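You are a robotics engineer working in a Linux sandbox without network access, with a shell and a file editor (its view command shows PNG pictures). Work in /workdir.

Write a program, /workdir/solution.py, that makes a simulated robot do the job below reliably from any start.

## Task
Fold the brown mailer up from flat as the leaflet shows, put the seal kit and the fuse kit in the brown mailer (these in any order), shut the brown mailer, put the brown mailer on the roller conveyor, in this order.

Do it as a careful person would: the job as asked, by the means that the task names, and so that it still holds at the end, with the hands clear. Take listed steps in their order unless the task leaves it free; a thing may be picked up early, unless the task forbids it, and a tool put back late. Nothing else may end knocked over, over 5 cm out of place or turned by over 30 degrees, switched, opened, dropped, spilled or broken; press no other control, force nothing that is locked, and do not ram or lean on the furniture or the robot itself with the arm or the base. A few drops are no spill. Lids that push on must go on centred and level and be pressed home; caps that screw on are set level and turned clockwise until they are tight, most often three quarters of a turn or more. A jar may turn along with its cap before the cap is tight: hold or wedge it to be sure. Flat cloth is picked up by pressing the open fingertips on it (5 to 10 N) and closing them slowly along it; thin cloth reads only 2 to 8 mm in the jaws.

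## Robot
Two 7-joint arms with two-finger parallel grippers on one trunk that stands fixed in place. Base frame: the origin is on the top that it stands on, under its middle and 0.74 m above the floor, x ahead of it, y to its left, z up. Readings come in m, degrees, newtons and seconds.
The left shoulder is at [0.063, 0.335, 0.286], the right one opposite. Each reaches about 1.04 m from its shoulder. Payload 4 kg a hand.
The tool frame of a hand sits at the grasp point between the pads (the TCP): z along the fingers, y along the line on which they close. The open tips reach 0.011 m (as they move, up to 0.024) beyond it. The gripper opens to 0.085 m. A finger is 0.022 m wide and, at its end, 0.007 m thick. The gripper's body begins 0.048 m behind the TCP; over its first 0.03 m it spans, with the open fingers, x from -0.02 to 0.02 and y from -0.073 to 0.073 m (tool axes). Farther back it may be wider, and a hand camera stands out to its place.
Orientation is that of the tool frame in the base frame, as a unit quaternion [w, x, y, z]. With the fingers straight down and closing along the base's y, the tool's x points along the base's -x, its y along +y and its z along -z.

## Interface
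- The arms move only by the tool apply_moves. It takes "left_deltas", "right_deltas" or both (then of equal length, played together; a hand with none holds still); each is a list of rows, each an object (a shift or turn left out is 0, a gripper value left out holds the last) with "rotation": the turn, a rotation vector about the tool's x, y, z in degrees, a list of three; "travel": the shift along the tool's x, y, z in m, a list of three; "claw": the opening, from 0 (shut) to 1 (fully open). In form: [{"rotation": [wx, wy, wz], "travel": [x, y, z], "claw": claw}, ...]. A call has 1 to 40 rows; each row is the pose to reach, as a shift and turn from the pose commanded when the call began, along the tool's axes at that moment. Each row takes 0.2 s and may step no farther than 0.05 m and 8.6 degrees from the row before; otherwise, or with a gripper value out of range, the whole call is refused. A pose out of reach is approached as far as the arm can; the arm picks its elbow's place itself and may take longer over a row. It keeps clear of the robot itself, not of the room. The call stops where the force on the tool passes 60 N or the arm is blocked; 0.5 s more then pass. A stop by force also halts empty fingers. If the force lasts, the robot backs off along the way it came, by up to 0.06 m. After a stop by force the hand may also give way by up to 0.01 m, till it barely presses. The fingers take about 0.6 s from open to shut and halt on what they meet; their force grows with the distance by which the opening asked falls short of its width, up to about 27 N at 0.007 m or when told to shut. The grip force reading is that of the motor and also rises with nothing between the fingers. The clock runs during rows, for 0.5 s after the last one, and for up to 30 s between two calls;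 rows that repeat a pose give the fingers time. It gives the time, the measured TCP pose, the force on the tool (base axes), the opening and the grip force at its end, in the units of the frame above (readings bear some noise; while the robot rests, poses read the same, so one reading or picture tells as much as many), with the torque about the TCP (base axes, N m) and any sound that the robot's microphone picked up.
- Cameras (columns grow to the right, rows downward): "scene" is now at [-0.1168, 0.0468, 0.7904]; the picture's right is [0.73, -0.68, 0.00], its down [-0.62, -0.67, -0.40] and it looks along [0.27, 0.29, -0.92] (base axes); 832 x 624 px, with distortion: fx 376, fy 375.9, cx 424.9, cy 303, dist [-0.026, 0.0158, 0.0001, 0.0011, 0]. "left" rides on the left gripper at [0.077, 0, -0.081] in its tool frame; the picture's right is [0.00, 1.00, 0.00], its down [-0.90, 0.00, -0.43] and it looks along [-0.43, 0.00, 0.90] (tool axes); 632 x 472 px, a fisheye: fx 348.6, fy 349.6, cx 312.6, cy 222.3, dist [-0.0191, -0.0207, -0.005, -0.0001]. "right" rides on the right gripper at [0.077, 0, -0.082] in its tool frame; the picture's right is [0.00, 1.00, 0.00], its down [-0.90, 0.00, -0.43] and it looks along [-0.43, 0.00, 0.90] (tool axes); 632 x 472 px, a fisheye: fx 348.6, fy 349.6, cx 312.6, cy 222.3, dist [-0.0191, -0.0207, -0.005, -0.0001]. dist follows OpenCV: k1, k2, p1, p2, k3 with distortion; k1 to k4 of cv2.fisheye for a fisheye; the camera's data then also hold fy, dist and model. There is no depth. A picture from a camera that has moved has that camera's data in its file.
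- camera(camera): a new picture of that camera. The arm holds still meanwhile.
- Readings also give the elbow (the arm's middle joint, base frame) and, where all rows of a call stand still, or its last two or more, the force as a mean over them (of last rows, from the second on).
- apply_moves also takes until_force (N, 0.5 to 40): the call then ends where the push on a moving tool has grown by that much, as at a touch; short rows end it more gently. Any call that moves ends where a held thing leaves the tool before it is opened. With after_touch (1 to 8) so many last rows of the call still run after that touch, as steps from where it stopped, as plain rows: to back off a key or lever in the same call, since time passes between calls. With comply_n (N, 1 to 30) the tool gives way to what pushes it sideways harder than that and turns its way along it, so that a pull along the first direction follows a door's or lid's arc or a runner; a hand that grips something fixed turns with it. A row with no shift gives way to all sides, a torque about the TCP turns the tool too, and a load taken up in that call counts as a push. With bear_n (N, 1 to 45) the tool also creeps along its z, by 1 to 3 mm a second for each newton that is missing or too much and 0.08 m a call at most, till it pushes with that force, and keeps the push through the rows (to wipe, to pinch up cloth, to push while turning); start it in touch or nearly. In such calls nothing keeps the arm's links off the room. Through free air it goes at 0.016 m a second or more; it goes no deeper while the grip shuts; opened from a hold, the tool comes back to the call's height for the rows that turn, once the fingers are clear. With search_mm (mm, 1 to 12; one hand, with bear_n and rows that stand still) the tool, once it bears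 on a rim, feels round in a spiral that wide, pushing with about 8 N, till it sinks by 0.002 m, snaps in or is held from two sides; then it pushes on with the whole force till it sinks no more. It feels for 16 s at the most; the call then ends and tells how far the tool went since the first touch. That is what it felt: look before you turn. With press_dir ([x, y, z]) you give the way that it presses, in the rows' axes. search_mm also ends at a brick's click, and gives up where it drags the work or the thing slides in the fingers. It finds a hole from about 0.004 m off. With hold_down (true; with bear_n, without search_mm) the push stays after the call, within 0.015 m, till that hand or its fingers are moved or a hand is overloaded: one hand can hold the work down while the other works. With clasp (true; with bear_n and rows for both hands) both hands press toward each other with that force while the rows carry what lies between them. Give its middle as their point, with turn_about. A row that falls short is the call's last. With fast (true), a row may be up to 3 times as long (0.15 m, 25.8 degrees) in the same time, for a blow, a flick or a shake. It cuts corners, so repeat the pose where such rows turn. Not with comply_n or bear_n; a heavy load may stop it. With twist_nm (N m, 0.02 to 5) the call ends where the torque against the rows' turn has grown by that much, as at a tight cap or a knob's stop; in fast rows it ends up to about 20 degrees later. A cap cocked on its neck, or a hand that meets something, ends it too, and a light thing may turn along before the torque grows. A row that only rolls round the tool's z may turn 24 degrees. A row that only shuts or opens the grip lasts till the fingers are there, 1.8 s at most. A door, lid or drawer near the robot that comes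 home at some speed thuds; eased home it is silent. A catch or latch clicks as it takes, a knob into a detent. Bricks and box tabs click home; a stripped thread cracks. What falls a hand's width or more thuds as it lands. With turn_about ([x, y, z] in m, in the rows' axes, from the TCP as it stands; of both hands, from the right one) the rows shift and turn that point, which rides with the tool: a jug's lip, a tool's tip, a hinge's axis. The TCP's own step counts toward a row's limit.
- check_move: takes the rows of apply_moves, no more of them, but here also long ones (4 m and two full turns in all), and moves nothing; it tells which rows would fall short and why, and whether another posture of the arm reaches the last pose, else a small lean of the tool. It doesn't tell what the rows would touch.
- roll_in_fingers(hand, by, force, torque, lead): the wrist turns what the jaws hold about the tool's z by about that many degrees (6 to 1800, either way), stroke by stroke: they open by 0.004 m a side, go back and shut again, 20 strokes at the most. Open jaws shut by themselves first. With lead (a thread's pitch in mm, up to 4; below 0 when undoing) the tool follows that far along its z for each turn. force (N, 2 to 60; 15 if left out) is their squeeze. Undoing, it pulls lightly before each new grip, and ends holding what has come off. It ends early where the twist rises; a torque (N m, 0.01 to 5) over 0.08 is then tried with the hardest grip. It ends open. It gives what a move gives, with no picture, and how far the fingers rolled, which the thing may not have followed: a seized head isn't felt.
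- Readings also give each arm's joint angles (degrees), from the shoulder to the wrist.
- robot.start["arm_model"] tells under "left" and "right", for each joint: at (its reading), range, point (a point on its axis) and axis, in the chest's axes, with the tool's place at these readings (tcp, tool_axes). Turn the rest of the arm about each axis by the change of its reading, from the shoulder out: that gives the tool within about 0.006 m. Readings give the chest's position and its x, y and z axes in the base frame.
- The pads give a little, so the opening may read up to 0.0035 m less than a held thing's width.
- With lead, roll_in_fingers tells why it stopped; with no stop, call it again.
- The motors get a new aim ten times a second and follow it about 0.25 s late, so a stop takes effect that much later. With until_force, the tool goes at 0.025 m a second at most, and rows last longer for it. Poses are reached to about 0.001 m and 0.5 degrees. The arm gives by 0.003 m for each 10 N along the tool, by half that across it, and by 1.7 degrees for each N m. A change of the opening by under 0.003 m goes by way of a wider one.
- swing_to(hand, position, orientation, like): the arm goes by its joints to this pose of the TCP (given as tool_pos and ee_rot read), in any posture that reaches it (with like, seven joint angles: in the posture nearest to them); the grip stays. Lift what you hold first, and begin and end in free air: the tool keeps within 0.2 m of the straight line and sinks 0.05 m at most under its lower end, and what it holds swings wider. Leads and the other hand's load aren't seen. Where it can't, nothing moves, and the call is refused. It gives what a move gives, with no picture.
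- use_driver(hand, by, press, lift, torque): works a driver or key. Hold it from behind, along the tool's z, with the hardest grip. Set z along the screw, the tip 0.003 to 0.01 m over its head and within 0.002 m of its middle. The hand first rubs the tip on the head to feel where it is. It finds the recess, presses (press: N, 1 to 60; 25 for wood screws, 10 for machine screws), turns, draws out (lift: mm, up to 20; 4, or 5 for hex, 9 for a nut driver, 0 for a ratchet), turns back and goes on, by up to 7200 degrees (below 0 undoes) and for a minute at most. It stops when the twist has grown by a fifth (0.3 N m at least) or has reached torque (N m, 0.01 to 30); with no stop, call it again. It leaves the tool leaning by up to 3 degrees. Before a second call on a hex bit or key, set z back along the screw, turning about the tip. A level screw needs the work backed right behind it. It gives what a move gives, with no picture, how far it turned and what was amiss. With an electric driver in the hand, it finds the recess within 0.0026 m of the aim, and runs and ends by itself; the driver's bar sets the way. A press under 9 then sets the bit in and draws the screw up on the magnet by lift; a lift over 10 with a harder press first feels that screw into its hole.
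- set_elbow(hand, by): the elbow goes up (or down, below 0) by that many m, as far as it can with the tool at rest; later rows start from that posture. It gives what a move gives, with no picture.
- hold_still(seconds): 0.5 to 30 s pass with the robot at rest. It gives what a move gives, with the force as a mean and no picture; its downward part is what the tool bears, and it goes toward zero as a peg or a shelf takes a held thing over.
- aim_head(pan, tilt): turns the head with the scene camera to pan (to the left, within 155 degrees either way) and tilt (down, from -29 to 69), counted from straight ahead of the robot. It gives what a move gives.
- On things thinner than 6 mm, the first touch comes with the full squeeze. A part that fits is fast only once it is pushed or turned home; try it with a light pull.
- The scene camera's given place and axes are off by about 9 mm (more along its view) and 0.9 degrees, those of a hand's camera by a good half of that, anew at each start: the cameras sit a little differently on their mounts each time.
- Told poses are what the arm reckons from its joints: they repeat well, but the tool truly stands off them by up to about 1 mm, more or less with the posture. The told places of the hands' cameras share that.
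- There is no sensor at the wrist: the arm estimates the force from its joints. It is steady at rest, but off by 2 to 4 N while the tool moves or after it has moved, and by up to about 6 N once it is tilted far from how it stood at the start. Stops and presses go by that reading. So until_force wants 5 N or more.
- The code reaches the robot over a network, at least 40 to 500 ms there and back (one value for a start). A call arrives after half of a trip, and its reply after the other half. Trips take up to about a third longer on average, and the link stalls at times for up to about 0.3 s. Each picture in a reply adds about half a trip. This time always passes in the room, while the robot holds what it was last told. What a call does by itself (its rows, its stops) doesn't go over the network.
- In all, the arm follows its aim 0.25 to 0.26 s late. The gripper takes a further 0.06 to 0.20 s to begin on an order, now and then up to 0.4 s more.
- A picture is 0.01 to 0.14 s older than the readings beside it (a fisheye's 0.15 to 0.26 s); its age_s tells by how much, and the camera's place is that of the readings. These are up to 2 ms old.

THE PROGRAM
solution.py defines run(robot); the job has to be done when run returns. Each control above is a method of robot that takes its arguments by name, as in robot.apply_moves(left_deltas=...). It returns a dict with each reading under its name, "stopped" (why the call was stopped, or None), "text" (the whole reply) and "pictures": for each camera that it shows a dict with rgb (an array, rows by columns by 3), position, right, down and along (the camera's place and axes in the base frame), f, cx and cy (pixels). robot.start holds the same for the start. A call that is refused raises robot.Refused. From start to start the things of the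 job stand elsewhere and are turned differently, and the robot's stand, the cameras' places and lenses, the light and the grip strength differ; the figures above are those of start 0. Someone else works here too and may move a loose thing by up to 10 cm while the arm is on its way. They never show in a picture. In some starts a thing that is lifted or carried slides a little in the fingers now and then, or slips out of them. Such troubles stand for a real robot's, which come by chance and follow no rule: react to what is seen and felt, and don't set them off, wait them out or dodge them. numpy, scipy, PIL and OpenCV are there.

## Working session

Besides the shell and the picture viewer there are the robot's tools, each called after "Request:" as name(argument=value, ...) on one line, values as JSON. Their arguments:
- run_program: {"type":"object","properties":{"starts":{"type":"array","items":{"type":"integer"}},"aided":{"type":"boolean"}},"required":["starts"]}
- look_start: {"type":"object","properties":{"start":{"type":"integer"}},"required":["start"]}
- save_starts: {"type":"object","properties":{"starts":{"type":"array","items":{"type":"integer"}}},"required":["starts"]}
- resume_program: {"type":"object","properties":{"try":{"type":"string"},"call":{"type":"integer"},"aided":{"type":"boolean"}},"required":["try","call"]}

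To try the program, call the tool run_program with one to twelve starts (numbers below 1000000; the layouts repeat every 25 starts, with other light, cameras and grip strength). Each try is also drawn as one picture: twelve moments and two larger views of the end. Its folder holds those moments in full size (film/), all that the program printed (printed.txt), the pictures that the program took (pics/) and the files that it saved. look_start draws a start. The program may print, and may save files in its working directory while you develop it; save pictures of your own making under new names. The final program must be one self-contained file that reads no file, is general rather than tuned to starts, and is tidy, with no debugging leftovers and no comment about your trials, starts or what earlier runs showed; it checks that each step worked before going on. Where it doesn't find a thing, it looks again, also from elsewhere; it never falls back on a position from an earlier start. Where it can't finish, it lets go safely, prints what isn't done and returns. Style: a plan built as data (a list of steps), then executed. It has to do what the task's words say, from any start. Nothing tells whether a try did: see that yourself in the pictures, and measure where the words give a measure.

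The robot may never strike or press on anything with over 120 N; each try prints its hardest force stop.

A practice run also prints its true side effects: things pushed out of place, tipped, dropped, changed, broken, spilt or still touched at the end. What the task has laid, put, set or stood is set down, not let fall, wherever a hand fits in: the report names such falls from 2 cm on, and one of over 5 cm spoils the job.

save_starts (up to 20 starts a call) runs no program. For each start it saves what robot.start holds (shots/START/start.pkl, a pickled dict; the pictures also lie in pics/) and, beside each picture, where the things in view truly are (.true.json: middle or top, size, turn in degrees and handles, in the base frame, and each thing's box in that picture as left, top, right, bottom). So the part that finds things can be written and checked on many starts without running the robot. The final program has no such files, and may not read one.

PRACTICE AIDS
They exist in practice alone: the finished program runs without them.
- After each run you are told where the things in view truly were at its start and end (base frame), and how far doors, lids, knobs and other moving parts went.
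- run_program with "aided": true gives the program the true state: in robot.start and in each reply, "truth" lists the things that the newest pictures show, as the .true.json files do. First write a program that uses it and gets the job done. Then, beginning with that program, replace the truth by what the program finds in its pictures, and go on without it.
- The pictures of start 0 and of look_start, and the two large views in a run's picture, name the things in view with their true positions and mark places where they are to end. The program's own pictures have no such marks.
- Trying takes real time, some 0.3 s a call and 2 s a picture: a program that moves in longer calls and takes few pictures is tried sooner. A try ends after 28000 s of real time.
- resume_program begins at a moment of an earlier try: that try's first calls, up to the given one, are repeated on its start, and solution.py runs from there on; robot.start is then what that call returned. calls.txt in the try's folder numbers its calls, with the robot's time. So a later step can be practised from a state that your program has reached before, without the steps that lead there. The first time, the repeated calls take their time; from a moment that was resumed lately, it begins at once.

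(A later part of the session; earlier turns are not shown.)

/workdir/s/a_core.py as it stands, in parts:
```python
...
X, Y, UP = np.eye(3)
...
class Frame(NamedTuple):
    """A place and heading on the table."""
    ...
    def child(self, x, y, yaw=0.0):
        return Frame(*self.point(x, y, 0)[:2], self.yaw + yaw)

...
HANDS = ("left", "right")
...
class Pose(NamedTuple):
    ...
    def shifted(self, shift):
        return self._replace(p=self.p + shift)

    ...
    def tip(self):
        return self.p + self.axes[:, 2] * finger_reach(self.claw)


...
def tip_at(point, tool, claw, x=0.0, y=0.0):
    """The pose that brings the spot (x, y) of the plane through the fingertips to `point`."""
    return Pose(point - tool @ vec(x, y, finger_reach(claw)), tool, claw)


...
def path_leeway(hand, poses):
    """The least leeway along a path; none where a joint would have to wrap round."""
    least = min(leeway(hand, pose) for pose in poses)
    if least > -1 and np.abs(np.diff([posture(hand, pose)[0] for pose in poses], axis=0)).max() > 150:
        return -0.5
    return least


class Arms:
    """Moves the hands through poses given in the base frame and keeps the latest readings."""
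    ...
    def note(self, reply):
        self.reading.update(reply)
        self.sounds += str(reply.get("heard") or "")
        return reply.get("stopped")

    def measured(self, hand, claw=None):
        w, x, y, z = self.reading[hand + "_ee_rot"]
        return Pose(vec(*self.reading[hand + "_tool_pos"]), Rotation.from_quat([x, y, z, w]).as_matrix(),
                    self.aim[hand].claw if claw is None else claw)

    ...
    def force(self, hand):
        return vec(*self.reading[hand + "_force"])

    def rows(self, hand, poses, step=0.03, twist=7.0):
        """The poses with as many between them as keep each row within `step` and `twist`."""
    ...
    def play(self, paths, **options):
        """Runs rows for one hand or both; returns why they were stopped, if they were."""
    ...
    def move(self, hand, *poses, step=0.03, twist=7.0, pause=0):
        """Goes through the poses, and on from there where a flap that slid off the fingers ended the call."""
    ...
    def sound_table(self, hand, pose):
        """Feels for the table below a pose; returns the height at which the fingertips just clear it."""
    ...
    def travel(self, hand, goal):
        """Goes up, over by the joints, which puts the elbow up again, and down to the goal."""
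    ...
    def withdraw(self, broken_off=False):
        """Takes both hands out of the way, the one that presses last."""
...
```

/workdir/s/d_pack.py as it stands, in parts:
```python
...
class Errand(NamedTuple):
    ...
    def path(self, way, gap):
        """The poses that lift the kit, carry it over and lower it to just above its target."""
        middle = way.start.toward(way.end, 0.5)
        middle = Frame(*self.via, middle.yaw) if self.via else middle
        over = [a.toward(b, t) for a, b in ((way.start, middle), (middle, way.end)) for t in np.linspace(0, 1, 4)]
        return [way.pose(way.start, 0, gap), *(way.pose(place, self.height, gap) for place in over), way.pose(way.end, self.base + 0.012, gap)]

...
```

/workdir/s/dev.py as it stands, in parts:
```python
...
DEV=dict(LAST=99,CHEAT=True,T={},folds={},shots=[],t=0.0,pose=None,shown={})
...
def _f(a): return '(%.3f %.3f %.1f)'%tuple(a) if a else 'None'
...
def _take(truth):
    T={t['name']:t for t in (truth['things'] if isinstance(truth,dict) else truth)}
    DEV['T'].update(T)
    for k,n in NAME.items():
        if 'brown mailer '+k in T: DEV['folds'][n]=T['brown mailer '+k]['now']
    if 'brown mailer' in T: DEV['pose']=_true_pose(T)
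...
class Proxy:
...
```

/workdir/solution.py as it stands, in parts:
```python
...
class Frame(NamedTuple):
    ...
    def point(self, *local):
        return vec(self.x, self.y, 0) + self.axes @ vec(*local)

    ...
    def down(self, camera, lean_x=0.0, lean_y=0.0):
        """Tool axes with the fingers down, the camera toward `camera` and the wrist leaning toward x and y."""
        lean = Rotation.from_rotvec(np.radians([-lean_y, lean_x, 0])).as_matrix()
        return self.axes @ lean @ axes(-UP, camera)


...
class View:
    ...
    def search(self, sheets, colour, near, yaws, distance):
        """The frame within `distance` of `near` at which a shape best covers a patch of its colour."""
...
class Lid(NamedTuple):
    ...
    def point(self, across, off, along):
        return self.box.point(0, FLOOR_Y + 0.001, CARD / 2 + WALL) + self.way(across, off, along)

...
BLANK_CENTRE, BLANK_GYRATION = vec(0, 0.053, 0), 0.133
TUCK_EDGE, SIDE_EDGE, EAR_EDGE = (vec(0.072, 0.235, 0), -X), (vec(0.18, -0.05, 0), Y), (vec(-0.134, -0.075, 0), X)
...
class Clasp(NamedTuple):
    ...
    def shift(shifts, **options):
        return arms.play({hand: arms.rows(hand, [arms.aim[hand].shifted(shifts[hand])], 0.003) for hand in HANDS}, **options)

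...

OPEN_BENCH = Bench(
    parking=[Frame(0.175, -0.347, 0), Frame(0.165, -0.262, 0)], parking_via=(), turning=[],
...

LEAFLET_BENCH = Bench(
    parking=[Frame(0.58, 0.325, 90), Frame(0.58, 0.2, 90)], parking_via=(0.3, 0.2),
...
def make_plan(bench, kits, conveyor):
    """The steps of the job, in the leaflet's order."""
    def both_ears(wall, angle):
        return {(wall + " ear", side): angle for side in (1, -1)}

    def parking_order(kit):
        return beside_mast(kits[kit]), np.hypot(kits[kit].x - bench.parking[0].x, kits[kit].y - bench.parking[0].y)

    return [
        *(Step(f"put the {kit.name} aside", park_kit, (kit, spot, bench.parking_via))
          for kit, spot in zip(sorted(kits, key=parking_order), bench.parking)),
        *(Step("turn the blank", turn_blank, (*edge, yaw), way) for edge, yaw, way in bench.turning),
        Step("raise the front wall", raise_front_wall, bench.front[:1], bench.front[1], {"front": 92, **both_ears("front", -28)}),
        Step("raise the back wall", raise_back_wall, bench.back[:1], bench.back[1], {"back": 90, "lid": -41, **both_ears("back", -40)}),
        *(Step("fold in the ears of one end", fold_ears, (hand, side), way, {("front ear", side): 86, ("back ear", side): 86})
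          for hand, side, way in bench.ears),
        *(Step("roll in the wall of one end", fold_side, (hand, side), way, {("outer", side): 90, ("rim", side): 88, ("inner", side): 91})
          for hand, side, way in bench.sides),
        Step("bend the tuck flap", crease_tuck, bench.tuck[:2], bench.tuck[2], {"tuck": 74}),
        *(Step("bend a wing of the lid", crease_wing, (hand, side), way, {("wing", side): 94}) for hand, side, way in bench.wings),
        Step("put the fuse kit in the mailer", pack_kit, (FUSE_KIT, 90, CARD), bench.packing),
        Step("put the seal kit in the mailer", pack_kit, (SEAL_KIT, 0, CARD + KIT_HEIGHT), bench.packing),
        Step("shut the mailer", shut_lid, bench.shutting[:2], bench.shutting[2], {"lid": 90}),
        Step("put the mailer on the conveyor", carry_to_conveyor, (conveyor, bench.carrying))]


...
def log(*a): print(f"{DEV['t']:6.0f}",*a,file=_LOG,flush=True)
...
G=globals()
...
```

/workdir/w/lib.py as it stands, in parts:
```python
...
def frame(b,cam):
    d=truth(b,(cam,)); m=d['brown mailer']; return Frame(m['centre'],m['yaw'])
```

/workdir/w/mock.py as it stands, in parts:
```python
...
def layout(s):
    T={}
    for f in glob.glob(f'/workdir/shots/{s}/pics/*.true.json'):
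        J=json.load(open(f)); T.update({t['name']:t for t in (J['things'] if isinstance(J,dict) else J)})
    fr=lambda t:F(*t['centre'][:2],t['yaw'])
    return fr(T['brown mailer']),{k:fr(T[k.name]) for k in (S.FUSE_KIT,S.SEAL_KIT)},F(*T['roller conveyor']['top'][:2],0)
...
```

```bash
cd /workdir; ls runs | tail -12; grep -n -A28 "turn the blank" runs/040_start2/log.txt | cut -c1-170 | head -90
```

```text
039_start0
039_start12
039_start2
039_start20
039_start23
039_start7
040_start12
040_start2
040_start32
040_start44
040_start45
040_start46
16:   224 == #96 turn the blank  
17-   224   find (0.007 -0.168 258.6) e(0.1 0.8 -0.4)  cpu0.2
18-   245    #102 apply_ drag_once:1109<drag:1120<bring:1186 |  at(0.044 -0.071 -97.6)
19-   256   find (0.045 -0.070 262.3) e(0.9 0.0 0.3)  cpu0.2
20-   275    #112 apply_ drag_once:1109<drag:1120<bring:1186 |  at(0.035 0.047 -91.9)
21-   284   find (0.036 0.047 267.9) e(1.1 -0.2 -0.1)  cpu0.2
22-   300    #122 apply_ drag_once:1109<drag:1120<bring:1186 |  at(0.042 0.026 -93.3)
23-   310   find (0.043 0.025 266.3) e(1.2 -0.1 -0.7)  cpu0.1
24-   318   confirm (269, 0) (131, 6) e(1.2 -0.1 -0.3)
25-   334    #137 apply_ turn_blank:1145 |  at(0.014 0.094 -59.8)
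26-   337    #138 apply_ turn_blank:1145 |  at(-0.001 0.107 -53.6)
27-   348   find (0.000 0.106 306.2) e(1.4 0.1 0.2)  cpu0.1
28-   348   EXPECT the blank did not turn far enough turn_blank:1149
29:   348 == #143 turn the blank  AGAIN
30-   348   find (0.000 0.106 306.2) e(1.3 0.1 0.2)  cpu0.1
31-   368    #149 apply_ drag_once:1109<drag:1120<bring:1186 |  at(0.053 0.001 -65.1)
32-   379   find (0.054 -0.000 294.7) e(0.8 -0.1 -0.3)  cpu0.1
33-   396    #159 apply_ drag_once:1109<drag:1120<bring:1186 |  at(0.035 0.039 -61.5)
34-   406   find (0.036 0.039 298.2) e(1.3 0.1 0.2)  cpu0.1
35-   415   confirm (267, 0) (140, 1) e(1.3 0.1 -0.2)
36-   429    #174 apply_ turn_blank:1145 |  at(-0.001 0.087 -39.2)
37-   440   find (0.001 0.087 320.3) e(1.8 -0.0 -0.7)  cpu0.2
38-   440   EXPECT the blank did not turn far enough turn_blank:1149
39:   440 == #179 turn the blank  AGAIN
40-   440   find (0.001 0.087 320.3) e(1.8 -0.1 -0.7)  cpu0.2
41-   459    #185 apply_ drag_once:1109<drag:1120<bring:1186 |  at(0.056 0.001 -43.9)
42-   469   find (0.057 0.000 316.0) e(0.5 -0.5 -0.0)  cpu0.2
43-   485    #195 apply_ drag_once:1109<drag:1120<bring:1186 |  at(0.035 0.042 -40.1)
44-   495   find (0.036 0.042 319.7) e(1.0 0.2 -0.3)  cpu0.2
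45-   511    #205 apply_ drag_once:1109<drag:1120<bring:1186 |  at(0.039 0.027 -41.3)
46-   521   find (0.041 0.026 318.4) e(0.5 0.1 -0.6)  cpu0.2
47-   530   confirm (258, 1) (147, 1) e(0.5 0.1 -0.1)
48-   543    #220 apply_ turn_blank:1145 |  at(0.027 0.042 -31.7)
49-   553   find (0.028 0.042 328.0) e(0.6 -0.3 -0.0)  cpu0.1
50:   553 == #225 turn the blank  
51-   553   find (0.028 0.042 328.0) e(0.6 -0.2 -0.0)  cpu0.2
52-   570    #231 apply_ drag_once:1109<drag:1120<bring:1186 |  at(0.016 0.068 -30.7)
53-   580   find (0.017 0.068 329.2) e(1.0 0.2 0.2)  cpu0.2
54-   589   confirm (219, 0) (110, 4) e(1.0 0.2 -0.3)
55-   605    #246 apply_ turn_blank:1145 |  at(0.056 0.112 -11.4)
56-   621   find (0.057 0.112 348.4) e(1.1 -0.3 -0.6)  cpu0.6
57-   621   EXPECT the blank did not turn far enough turn_blank:1149
58:   621 == #252 turn the blank  AGAIN
59-   621   find (0.057 0.112 348.4) e(1.1 -0.3 -0.6)  cpu0.1
60-   640    #258 apply_ drag_once:1109<drag:1120<bring:1186 |  at(0.001 0.035 -10.2)
61-   651   find (0.002 0.034 349.6) e(0.9 -0.2 -0.4)  cpu0.2
62-   667    #268 apply_ drag_once:1109<drag:1120<bring:1186 |  at(0.026 0.081 -11.7)
63-   677   find (0.028 0.080 348.1) e(0.8 -0.7 0.1)  cpu0.2
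64-   692    #278 apply_ drag_once:1109<drag:1120<bring:1186 |  at(0.015 0.053 -11.8)
65-   702   find (0.015 0.052 348.0) e(1.4 -0.3 -0.0)  cpu0.1
66-   711   confirm (225, 0) (114, 3) e(1.4 -0.3 -0.2)
67-   728    #293 apply_ turn_blank:1145 |  at(0.037 0.112 8.4)
68-   730    #294 apply_ turn_blank:1145 |  at(0.038 0.117 10.7)
69-   741   find (0.039 0.117 370.4) e(1.0 0.1 -0.6)  cpu0.2
70-   741   EXPECT the blank did not turn far enough turn_blank:1149
71:   741 == #299 turn the blank  AGAIN
72-   741   find (0.039 0.117 370.4) e(0.9 -0.1 -0.6)  cpu0.2
73-   752   ! right hand out of reach, appro row 8 (row 8: the arm would meet the other arm; short by 0.032 m and 0.0 degrees) travel:319<drag_once:1106<drag:1120<bring:1
74-   752   EXPECT the right hand did not get where it was sent travel:319<drag_once:1106<drag:1120<bring:1186
75-   765 END
```

```bash
cd /workdir; grep -v "^ *[0-9]*   find" runs/040_start44/log.txt | cut -c1-190 | sed -n 1,70p; ls runs/040_start2 runs/040_start2/film | head -40
```

```text
     2    #1 aim_he survey:1421 |  at(0.049 -0.164 -79.0)
    86   mounts scene [5.9 5.8 7.2] [-0.8   0.04  0.15] left [-2.4 -1.1  2.9] [-0.13  0.23  0.51] right [-3.  -5.6  1.4] [ 0.48 -0.28  0.27] cpu1
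    86   kit scene fuse kit (0.163 0.062 105.1) e(2.4 -2.0 -0.9)
    86   kit scene seal kit (-0.000 0.150 116.7) e(3.6 -0.9 -1.3)
    86   leaflet_ahead True
   100   conveyor (0.170 -0.574 0.0) [0.165, -0.575, 0.05]
   100 == #50 put the fuse kit aside  
   116   kit left fuse kit (0.161 0.064 105.8) e(-0.2 -0.1 -0.2)
   137   kit left fuse kit (0.580 0.324 89.5) e(-0.4 0.2 -0.5)
   150 == #73 put the seal kit aside  
   166   kit right seal kit (-0.004 0.152 117.5) e(-0.2 0.7 -0.5)
   183   kit right seal kit (0.171 0.150 117.2) e(0.3 1.0 0.2)
   206   kit left seal kit (0.171 0.149 116.9) e(0.2 0.4 -0.1)
   226   kit left seal kit (0.581 0.200 89.8) e(0.4 0.6 -0.2)
   238 == #113 turn the blank  
   257    #119 apply_ drag_once:1109<drag:1120<bring:1186 |  at(0.038 -0.039 -69.6)
   281    #129 apply_ drag_once:1109<drag:1120<bring:1186 |  at(0.038 -0.083 -72.7)
   304    #139 apply_ drag_once:1109<drag:1120<bring:1186 |  at(0.040 -0.069 -72.8)
   331    #149 apply_ drag_once:1109<drag:1120<bring:1186 |  at(0.044 0.042 -62.4)
   354    #159 apply_ drag_once:1109<drag:1120<bring:1186 |  at(0.036 0.031 -62.7)
   372   confirm (263, 0) (147, 0) e(1.5 -1.4 -0.4)
   385    #174 apply_ turn_blank:1145 |  at(0.004 0.077 -45.8)
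   394   EXPECT the blank did not turn far enough turn_blank:1149
   394 == #179 turn the blank  AGAIN
   411    #185 apply_ drag_once:1109<drag:1120<bring:1186 |  at(0.049 0.016 -48.1)
   434    #195 apply_ drag_once:1109<drag:1120<bring:1186 |  at(0.036 0.039 -46.6)
   455   confirm (256, 0) (92, 1) e(1.3 -1.6 -0.3)
   467    #210 apply_ turn_blank:1145 |  at(0.018 0.060 -36.9)
   479   EXPECT the blank did not turn far enough turn_blank:1149
   479 == #215 turn the blank  AGAIN
   494    #221 apply_ drag_once:1109<drag:1120<bring:1186 |  at(0.044 0.023 -38.4)
   511   confirm (258, 0) (155, 2) e(1.7 -1.8 -0.5)
   521    #236 apply_ turn_blank:1145 |  at(0.036 0.034 -32.1)
   530 == #241 turn the blank  
   545    #247 apply_ drag_once:1109<drag:1120<bring:1186 |  at(0.012 0.072 -30.7)
   563   confirm (216, 0) (130, 0) e(2.3 -2.0 -0.5)
   578    #262 apply_ turn_blank:1145 |  at(0.054 0.123 -12.2)
   591   EXPECT the blank did not turn far enough turn_blank:1149
   591 == #268 turn the blank  AGAIN
   609    #274 apply_ drag_once:1109<drag:1120<bring:1186 |  at(0.001 0.040 -13.4)
   610    #275 apply_ drag_once:1110<drag:1120<bring:1186 |  at(0.000 0.038 -13.3)
   634    #284 apply_ drag_once:1109<drag:1120<bring:1186 |  at(0.024 0.076 -14.4)
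   659    #294 apply_ drag_once:1109<drag:1120<bring:1186 |  at(0.015 0.058 -14.9)
   679   confirm (206, 0) (115, 0) e(1.9 -1.8 -0.3)
   694    #309 apply_ turn_blank:1145 |  at(0.041 0.113 1.4)
   709   EXPECT the blank did not turn far enough turn_blank:1149
   709 == #315 turn the blank  AGAIN
   728   ! right hand out of reach, appro row 17 (row 17: the arm would meet the robot's body; short by 0.005 m and 0.0 degrees) drag_once:1109<drag:1120<bring:1186
   728    #321 apply_ drag_once:1109<drag:1120<bring:1186 |  at(0.009 0.050 -0.5)
   728   ! right hand out of reach, appro row 1 (row 1: the arm would meet the robot's body; short by 0.015 m and 0.0 degrees) drag_once:1110<drag:1120<bring:1186
   728   EXPECT the right hand did not get where it was sent drag_once:1110<drag:1120<bring:1186
   739 END
runs/040_start2:
calls.txt
eyes_143.pkl
eyes_179.pkl
eyes_225.pkl
eyes_252.pkl
eyes_299.pkl
eyes_303.pkl
eyes_73.pkl
eyes_96.pkl
film
film.png
log.txt
pics
printed.txt
shots.pkl
solution.py

runs/040_start2/film:
00_0s.png
01_59s.png
02_98s.png
03_172s.png
04_257s.png
05_349s.png
06_438s.png
07_469s.png
08_531s.png
09_622s.png
10_703s.png
11_765s.png
```

View /workdir/shots/2/pics/000_scene.png

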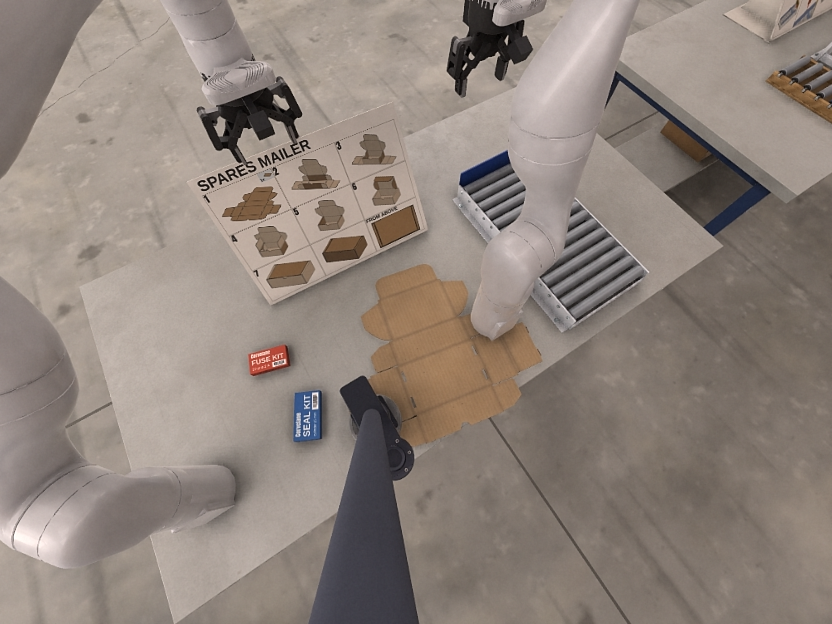

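```bash
cd /workdir; sed -n 98,104p runs/040_start2/calls.txt | cut -c1-400; grep -n -A22 "^FOLLOW" runs/040_start2/solution.py | cut -c1-170; grep -h -B1 "drag_once" runs/039_*/log.txt runs/040_start{12,32,45,46}/log.txt | cut -c1-130
```

```text
98 227.5 s apply_moves
99 233.8 s swing_to
100 236.3 s apply_moves
101 239.5 s apply_moves
102 245.4 s apply_moves
103 246.7 s apply_moves
104 248.9 s apply_moves
   237   find (0.171 0.154 77.5) e(-0.2 0.9 -0.5)  cpu0.2
   253    #116 apply_ drag_once:1103<drag:1114<bring:1155 |  at(0.224 0.139 77.0)
--
   213   find (0.085 0.164 122.7) e(-0.3 -1.1 0.7)  cpu0.2
   232    #102 apply_ drag_once:1103<drag:1114<bring:1155 |  at(0.185 0.149 118.1)
   241   find (0.185 0.150 118.9) e(-0.6 0.6 0.9)  cpu0.1
   258    #112 apply_ drag_once:1103<drag:1114<bring:1155 |  at(0.221 0.140 116.9)
--
   233   find (0.115 0.156 112.3) e(0.5 -0.2 0.3)  cpu0.2
   251    #116 apply_ drag_once:1103<drag:1114<bring:1155 |  at(0.229 0.140 107.5) tilt 8
   259   find (0.229 0.140 107.7) e(-0.4 0.4 -0.3)  cpu0.2
   273    #126 apply_ drag_once:1103<drag:1114<bring:1155 |  at(0.216 0.141 108.2)
--
   221   find (0.174 0.169 106.4) e(0.0 0.4 -0.6)  cpu0.2
   237    #116 apply_ drag_once:1103<drag:1114<bring:1155 |  at(0.230 0.135 104.0)
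   245   find (0.230 0.135 103.6) e(-0.3 0.3 -0.4)  cpu0.2
   258    #126 apply_ drag_once:1103<drag:1114<bring:1155 |  at(0.216 0.140 104.3)
--
   187   find (0.227 0.272 54.5) e(0.4 -0.4 -0.5)  cpu0.1
   205    #102 apply_ drag_once:1103<drag:1114<bring:1155 |  at(0.221 0.164 50.0)
   214   find (0.220 0.164 49.7) e(-0.6 1.0 -0.3)  cpu0.1
   228    #112 apply_ drag_once:1103<drag:1114<bring:1155 |  at(0.215 0.137 49.1)
--
   216   find (0.085 0.164 122.7) e(-0.4 -1.1 0.7)  cpu0.2
   235    #102 apply_ drag_once:1109<drag:1120<bring:1186 |  at(0.196 0.148 117.6)
   244   find (0.195 0.148 118.4) e(-0.6 1.1 0.4)  cpu0.2
   260    #112 apply_ drag_once:1109<drag:1120<bring:1186 |  at(0.216 0.141 116.7)
--
   206   find (0.227 0.272 55.0) e(-0.7 -0.2 -0.0)  cpu0.1
   219   EXPECT the fingers did not meet the blank drag_once:1107<drag:1120<bring:1186
--
   231   find (0.227 0.273 55.0) e(-0.7 0.7 0.0) front=0/0 fe+=0/0 fe-=0/0 cpu0.4
   251    #113 apply_ drag_once:1109<drag:1120<bring:1186 |  at(0.221 0.168 51.3)
   261   find (0.221 0.168 51.6) e(0.9 0.9 0.6)  cpu0.2
   276    #123 apply_ drag_once:1109<drag:1120<bring:1186 |  at(0.215 0.136 50.3)
--
   249   find (0.114 0.156 112.6) e(-0.0 -0.0 0.6)  cpu0.1
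   268    #116 apply_ drag_once:1109<drag:1120<bring:1186 |  back=-3 at(0.235 0.139 106.4) tilt 10
   270    #117 apply_ drag_once:1110<drag:1120<bring:1186 |  back=-0
   278   find (0.234 0.140 106.9) e(-0.7 0.7 -0.1)  cpu0.1
   293    #126 apply_ drag_once:1109<drag:1120<bring:1186 |  at(0.208 0.140 107.3)
--
   193   find (0.231 0.156 59.6) e(-0.7 -0.3 -0.4)  cpu0.2
   208    #102 apply_ drag_once:1109<drag:1120<bring:1186 |  at(0.213 0.139 58.9)
```

```bash
cd /workdir; sed -n 1092,1125p runs/040_start2/solution.py | cut -c1-170; diff <(sed -n 1086,1118p runs/039_start2/solution.py) <(sed -n 1092,1124p runs/040_start2/solution.py) | head; grep -n "turning=\[(" -A2 runs/040_start2/solution.py | cut -c1-170
```

```text
    arms.move(hand, arms.aim[hand].shifted(0.06 * UP), step=0.01)


# ---------------------------------------------------------------- moving the mailer on the table

def drag_once(arms, box, shift):
    """Presses on the flat blank and strokes it by `shift`; it follows by a bit under half of that."""
    def stroke(along, yaw, lean):
        start = box.point(0, along, CARD) - 0.27 * shift
        return [tip_at(start + part * shift, Frame(0, 0, yaw).down(X, lean), 0) for part in np.linspace(0, 1, 5)]

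    hand, *choice = max(itertools.product(HANDS, (0, 0.03, 0.083, 0.14), range(0, 360, 45), (0, -20, 20)),
                        key=lambda c: min(0.025, path_leeway(c[0], stroke(*c[1:]))) - c[1] / 20 - abs(c[3]) / 5000)
    start = stroke(*choice)[0]
    arms.travel(hand, start.shifted(0.02 * UP))
    expect(arms.feel(hand, start.shifted(-0.005 * UP)), "the fingers did not meet the blank")
    pose = arms.aim[hand]
    arms.play({hand: arms.rows(hand, [pose, pose.shifted(shift)], step=0.008)}, bear_n=8, press_dir=(pose.axes.T @ -UP).tolist())
    arms.move(hand, arms.aim[hand].shifted(0.05 * UP))


def drag(arms, eyes, stops):
    """Draws the flat blank to each stop in turn; its heading is left as it comes."""
    for stop in stops:
        for _ in range(8):
            need = stop.point(0, 0, 0) - eyes.box.point(0, 0, 0)
            if np.linalg.norm(need) < 0.012:
                break
            drag_once(arms, eyes.box, unit(need) * min(0.19, np.linalg.norm(need) / 0.45))
            arms.withdraw()
            eyes.find_mailer()
        else:
            raise Trouble("the blank does not follow the fingers")

12c12
<     hand, *choice = max(itertools.product(HANDS, (0, 0.03, 0.083), range(0, 360, 45), (0, -20, 20)),
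---
>     hand, *choice = max(itertools.product(HANDS, (0, 0.03, 0.083, 0.14), range(0, 360, 45), (0, -20, 20)),
1370:    turning=[(TUCK_EDGE, -25, [Frame(0.04, -0.07, -90), Frame(0.04, 0.03, -90)]), (SIDE_EDGE, 45, [Frame(0.02, 0.06, -25)]),
1371-             (EAR_EDGE, 96, [Frame(0.175, 0.125, 45)])],
1372-    front=("left", [Frame(0.212, 0.195, 96)]), back=("left", [Frame(0.21, 0.25, 60), Frame(0.255, 0.262, -30)]),
```

```bash
cd /workdir; cp -r s old/s_0205; cat > w/dfit.py <<'E'
import re,glob,importlib.util,numpy as np,itertools,pickle
from scipy.optimize import least_squares
D=[]
for run in ['040_start2','040_start44','040_start12','040_start32','040_start45','040_start46']:
    src=open(f'/workdir/runs/{run}/solution.py').read().split('# ====')[0]; G={}; exec(src,G); F=G['Frame']
    L=open(f'/workdir/runs/{run}/log.txt').read().split('\n'); box=None; true=None; ti=-1; ways=[]
    for l in L:
        if 'turn the blank' in l and '==' in l:
            if 'AGAIN' not in l: ti+=1
            way=G['LEAFLET_BENCH'].turning[ti][2]; first=True
        if 'raise the front' in l and '==' in l: way=G['OPEN_BENCH'].front[1]; first=True
        m=re.search(r'find \((\S+) (\S+) (\S+)\)',l)
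        if m: box=F(*map(float,m.groups()))
        m=re.search(r' at\((\S+) (\S+) (\S+)\)',l)
        if m:
            new=F(*map(float,m.groups()))
            if 'drag_once:1109' in l and '!' not in l:
                if first:
                    e=way[-1]; stops=[s for s in way if np.hypot(s.x-e.x,s.y-e.y)<np.hypot(box.x-e.x,box.y-e.y)]; first=False
                while len(stops)>1 and np.hypot(stops[0].x-box.x,stops[0].y-box.y)<0.012: stops.pop(0)
                need=stops[0].point(0,0,0)-box.point(0,0,0); shift=G['unit'](need)*min(.19,np.linalg.norm(need)/.45)
                def stroke(along,yaw,lean):
                    start=box.point(0,along,.003)-.27*shift
                    return [G['tip_at'](start+p*shift,F(0,0,yaw).down(G['X'],lean),0) for p in np.linspace(0,1,5)]
                c=max(itertools.product(G['HANDS'],(0,.03,.083,.14),range(0,360,45),(0,-20,20)),key=lambda c:min(.025,G['path_leeway'](c[0],stroke(*c[1:])))-c[1]/20-abs(c[3])/5000)
                D.append((run,tuple(true),tuple(new),(box.point(0,c[1],0)-.27*shift)[:2],shift[:2],c))
            true=new
pickle.dump(D,open('/workdir/w/drags.pkl','wb'))
def sim(b,p,d,Fo,g,cy):
    yaw=np.radians(b[2]); c=np.array(b[:2])+cy*np.array([-np.sin(yaw),np.cos(yaw)])
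    for k in range(20):
        r=p+(k+.5)/20*d-c; v=Fo*d/20; w=(r[0]*v[1]-r[1]*v[0])/(g*g+r@r); c=c+v-w*np.array([-r[1],r[0]]); yaw+=w
    return np.r_[c-cy*np.array([-np.sin(yaw),np.cos(yaw)]),np.degrees(yaw)]
def res(v): return np.concatenate([(sim(b,p,d,*v)-n)*[1000,1000,3] for _,b,n,p,d,c in D])
v=least_squares(res,[.55,.133,.053],loss='soft_l1',f_scale=3).x; print(v)
for run,b,n,p,d,c in D: print(run[4:],c,np.round(d,3),'moved',np.round(np.subtract(n,b),3),'err',np.round((sim(b,p,d,*v)-n)*[1000,1000,1]))
E
python3 w/dfit.py
```

```text
[0.64950204 0.26407782 0.04567828]
start2 ('left', 0.083, 45, 20) [0.061 0.18 ] moved [0.037 0.098 3.4  ] err [ 1. 14.  0.]
start2 ('left', 0.083, 0, 20) [-0.009  0.19 ] moved [-0.009  0.118  5.7  ] err [ 1. -0. -2.]
start2 ('right', 0.14, 0, 0) [ 0.009 -0.038] moved [ 0.007 -0.021 -1.4  ] err [-1.  1. -0.]
start2 ('right', 0.14, 315, 20) [ 0.088 -0.168] moved [  0.054  -0.106 -11.5  ] err [-9. 14.  3.]
start2 ('right', 0.14, 0, 0) [-0.031  0.067] moved [-0.018  0.038  3.6  ] err [ 1. -2. -0.]
start2 ('right', 0.083, 0, 20) [ 0.087 -0.127] moved [ 0.057 -0.086 -4.7  ] err [-5.  6.  2.]
start2 ('right', 0.14, 0, 0) [-0.038  0.067] moved [-0.021  0.041  3.8  ] err [ 2. -3. -1.]
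start2 ('right', 0.14, 0, 0) [ 0.009 -0.027] moved [ 0.004 -0.015 -1.2  ] err [-0. -1.  0.]
start2 ('right', 0.083, 0, 20) [-0.018  0.04 ] moved [-0.011  0.026  1.   ] err [ 0. -1. -0.]
start2 ('right', 0.083, 0, 20) [-0.082 -0.116] moved [-0.055 -0.077  1.2  ] err [ 3.  2. -0.]
start2 ('right', 0.14, 135, -20) [0.04  0.058] moved [ 0.025  0.046 -1.5  ] err [-2. -8.  0.]
start2 ('right', 0.083, 0, 20) [-0.018 -0.044] moved [-0.011 -0.028 -0.1  ] err [-0. -1.  0.]
start44 ('left', 0.14, 0, 0) [-0.018  0.189] moved [-0.011  0.125  9.4  ] err [  2. -23.  -1.]
start44 ('left', 0.14, 0, 0) [ 0.002 -0.069] moved [ 0.    -0.044 -3.1  ] err [-1.  6.  0.]
start44 ('left', 0.03, 315, 20) [0.004 0.031] moved [ 0.002  0.014 -0.1  ] err [ 1.  6. -0.]
start44 ('left', 0.14, 0, 20) [-0.002  0.19 ] moved [4.00e-03 1.11e-01 1.04e+01] err [-0. -7. -2.]
start44 ('right', 0.083, 0, 0) [-0.011 -0.024] moved [-0.008 -0.011 -0.3  ] err [ 1. -4. -0.]
start44 ('right', 0.083, 0, 20) [ 0.076 -0.1  ] moved [ 0.045 -0.061 -2.3  ] err [ 1. -1. -0.]
start44 ('right', 0.14, 0, 0) [-0.024  0.036] moved [-0.013  0.023  1.5  ] err [ 0. -4.  0.]
start44 ('right', 0.083, 0, 20) [ 0.044 -0.062] moved [ 0.026 -0.037 -1.5  ] err [ 1. -2.  0.]
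start44 ('right', 0.083, 0, 20) [-0.038  0.062] moved [-0.024  0.038  1.4  ] err [ 1.  1. -0.]
start44 ('right', 0.083, 0, 20) [-0.08  -0.136] moved [-0.053 -0.083 -1.2  ] err [ 2. -5.  2.]
start44 ('right', 0.14, 315, 20) [0.04  0.051] moved [ 0.024  0.038 -1.1  ] err [-1. -4. -0.]
start44 ('right', 0.083, 0, 20) [-0.013 -0.031] moved [-0.009 -0.018 -0.5  ] err [ 0. -2.  1.]
start44 ('right', 0.03, 45, 20) [-0.051 -0.113] moved [-0.032 -0.063 -1.9  ] err [ -2. -11.   1.]
start12 ('right', 0, 0, 20) [ 0.187 -0.034] moved [ 0.111 -0.017 -4.4  ] err [10. -6.  1.]
start12 ('right', 0, 0, 0) [ 0.044 -0.018] moved [ 0.02  -0.007 -0.9  ] err [ 9. -5.  0.]
start32 ('right', 0, 0, 0) [-0.017 -0.189] moved [-0.007 -0.104 -3.3  ] err [ -5. -19.  -0.]
start32 ('right', 0, 0, 0) [-0.013 -0.062] moved [-0.006 -0.032 -1.   ] err [-3. -8. -0.]
start45 ('right', 0, 0, 20) [ 0.188 -0.03 ] moved [ 0.121 -0.017 -5.6  ] err [ 1. -3.  3.]
start45 ('right', 0, 0, 0) [-0.042  0.   ] moved [-0.027  0.001  0.9  ] err [-0. -1. -1.]
start46 ('right', 0, 0, 0) [-0.036 -0.036] moved [-0.019 -0.017 -0.6  ] err [-4. -6. -1.]
```

```bash
cd /workdir; cat > s/opt.py <<'E'
def _exp(robot):
    _take(robot.start['truth']); R=Proxy(robot); arms=Arms(R); arms.note(R.aim_head(pan=0,tilt=66)); arms.withdraw()
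    box=DEV['pose']; mode={0:'plain',1:'bear',2:'bear1'}[0 if box.x<0.02 else 1 if box.yaw>-82 else 2]; log(mode,_f(box))
    edge,push=TUCK_EDGE
    pivot = BLANK_CENTRE + np.cross(UP, push) * 0.145 ** 2 / np.cross(edge - BLANK_CENTRE, push)[2]
    frames = [box.child(*pivot[:2], a).child(*-pivot[:2]) for a in np.linspace(0, 36, 10)]
    def arc(camera, height=0.0):
        spots = [(box, 0.025), *((frame, 0.01) for frame in frames), (frames[-1], 0.02)]
        return [tip_at(frame.point(*edge - off * push) + height * UP, Frame(0, 0, camera).down(X), 0) for frame, off in spots]
    hand, camera = max(itertools.product(HANDS, range(90, 271, 30)), key=lambda c: path_leeway(c[0], arc(c[1])))
    log(hand,camera,path_leeway(hand,arc(camera)))
    arms.travel(hand, arc(camera, 0.08)[0]); h=arms.sound_table(hand, arms.aim[hand]); log('h',h)
    def show(k):
        t=arms.measured(hand).tip; b=DEV['pose']; log(k,'tip z %.1f'%(1000*t[2]),'local',((t-b.point(0,0,0))@b.axes*1000).round(1)[:2],'F',arms.force(hand),_f(b),'model',_f(frames[min(9,max(0,k-1))]))
    P=arc(camera,h+0.0002)
    if mode=='bear1':
        arms.play({hand:arms.rows(hand,[arms.aim[hand]]+[p.shifted((arms.aim[hand].tip[2]-p.tip[2])*UP) for p in P[:-1]],0.008)},bear_n=6,press_dir=[0,0,1]); show(10)
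    else:
        for k,p in enumerate(P):
            if mode=='plain': arms.move(hand,p,step=0.008)
            else: arms.play({hand:arms.rows(hand,[p.shifted((arms.aim[hand].tip[2]-p.tip[2])*UP)],0.008)},bear_n=6,press_dir=[0,0,1])
            show(k)
            if k in (1,6): R.camera(camera=hand)
    R.camera(camera=hand)
    arms.move(hand,arc(camera,0.08)[-1])
def run(robot):
    try: _exp(robot)
    except Exception: log(_tb.format_exc())
E
sh w/mk; python3 - <<'E'
import sys; sys.path.insert(0,'/workdir/w')
import mock
for n in (2,3,19): print(n,mock.layout(n))
E
```

```text
2 (Frame(x=0.007, y=-0.169, yaw=-101.0), {Kit(name='fuse kit', length=0.08, width=0.046, colour=Colour(hue=4, spread=14, saturation=0.35, brightness=0.7)): Frame(x=0.235, y=0.134, yaw=-106.0), Kit(name='seal kit', length=0.095, width=0.052, colour=Colour(hue=215, spread=22, saturation=0.33, brightness=0.7)): Frame(x=0.086, y=0.112, yaw=-26.0)}, Frame(x=0.165, y=-0.575, yaw=0))
3 (Frame(x=0.033, y=-0.165, yaw=-100.0), {Kit(name='fuse kit', length=0.08, width=0.046, colour=Colour(hue=4, spread=14, saturation=0.35, brightness=0.7)): Frame(x=0.182, y=0.06, yaw=-37.0), Kit(name='seal kit', length=0.095, width=0.052, colour=Colour(hue=215, spread=22, saturation=0.33, brightness=0.7)): Frame(x=0.016, y=0.155, yaw=-8.0)}, Frame(x=0.165, y=-0.575, yaw=0))
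19 (Frame(x=0.049, y=-0.164, yaw=-79.0), {Kit(name='fuse kit', length=0.08, width=0.046, colour=Colour(hue=4, spread=14, saturation=0.35, brightness=0.7)): Frame(x=0.161, y=0.064, yaw=106.0), Kit(name='seal kit', length=0.095, width=0.052, colour=Colour(hue=215, spread=22, saturation=0.33, brightness=0.7)): Frame(x=-0.004, y=0.151, yaw=118.0)}, Frame(x=0.165, y=-0.575, yaw=0))
```

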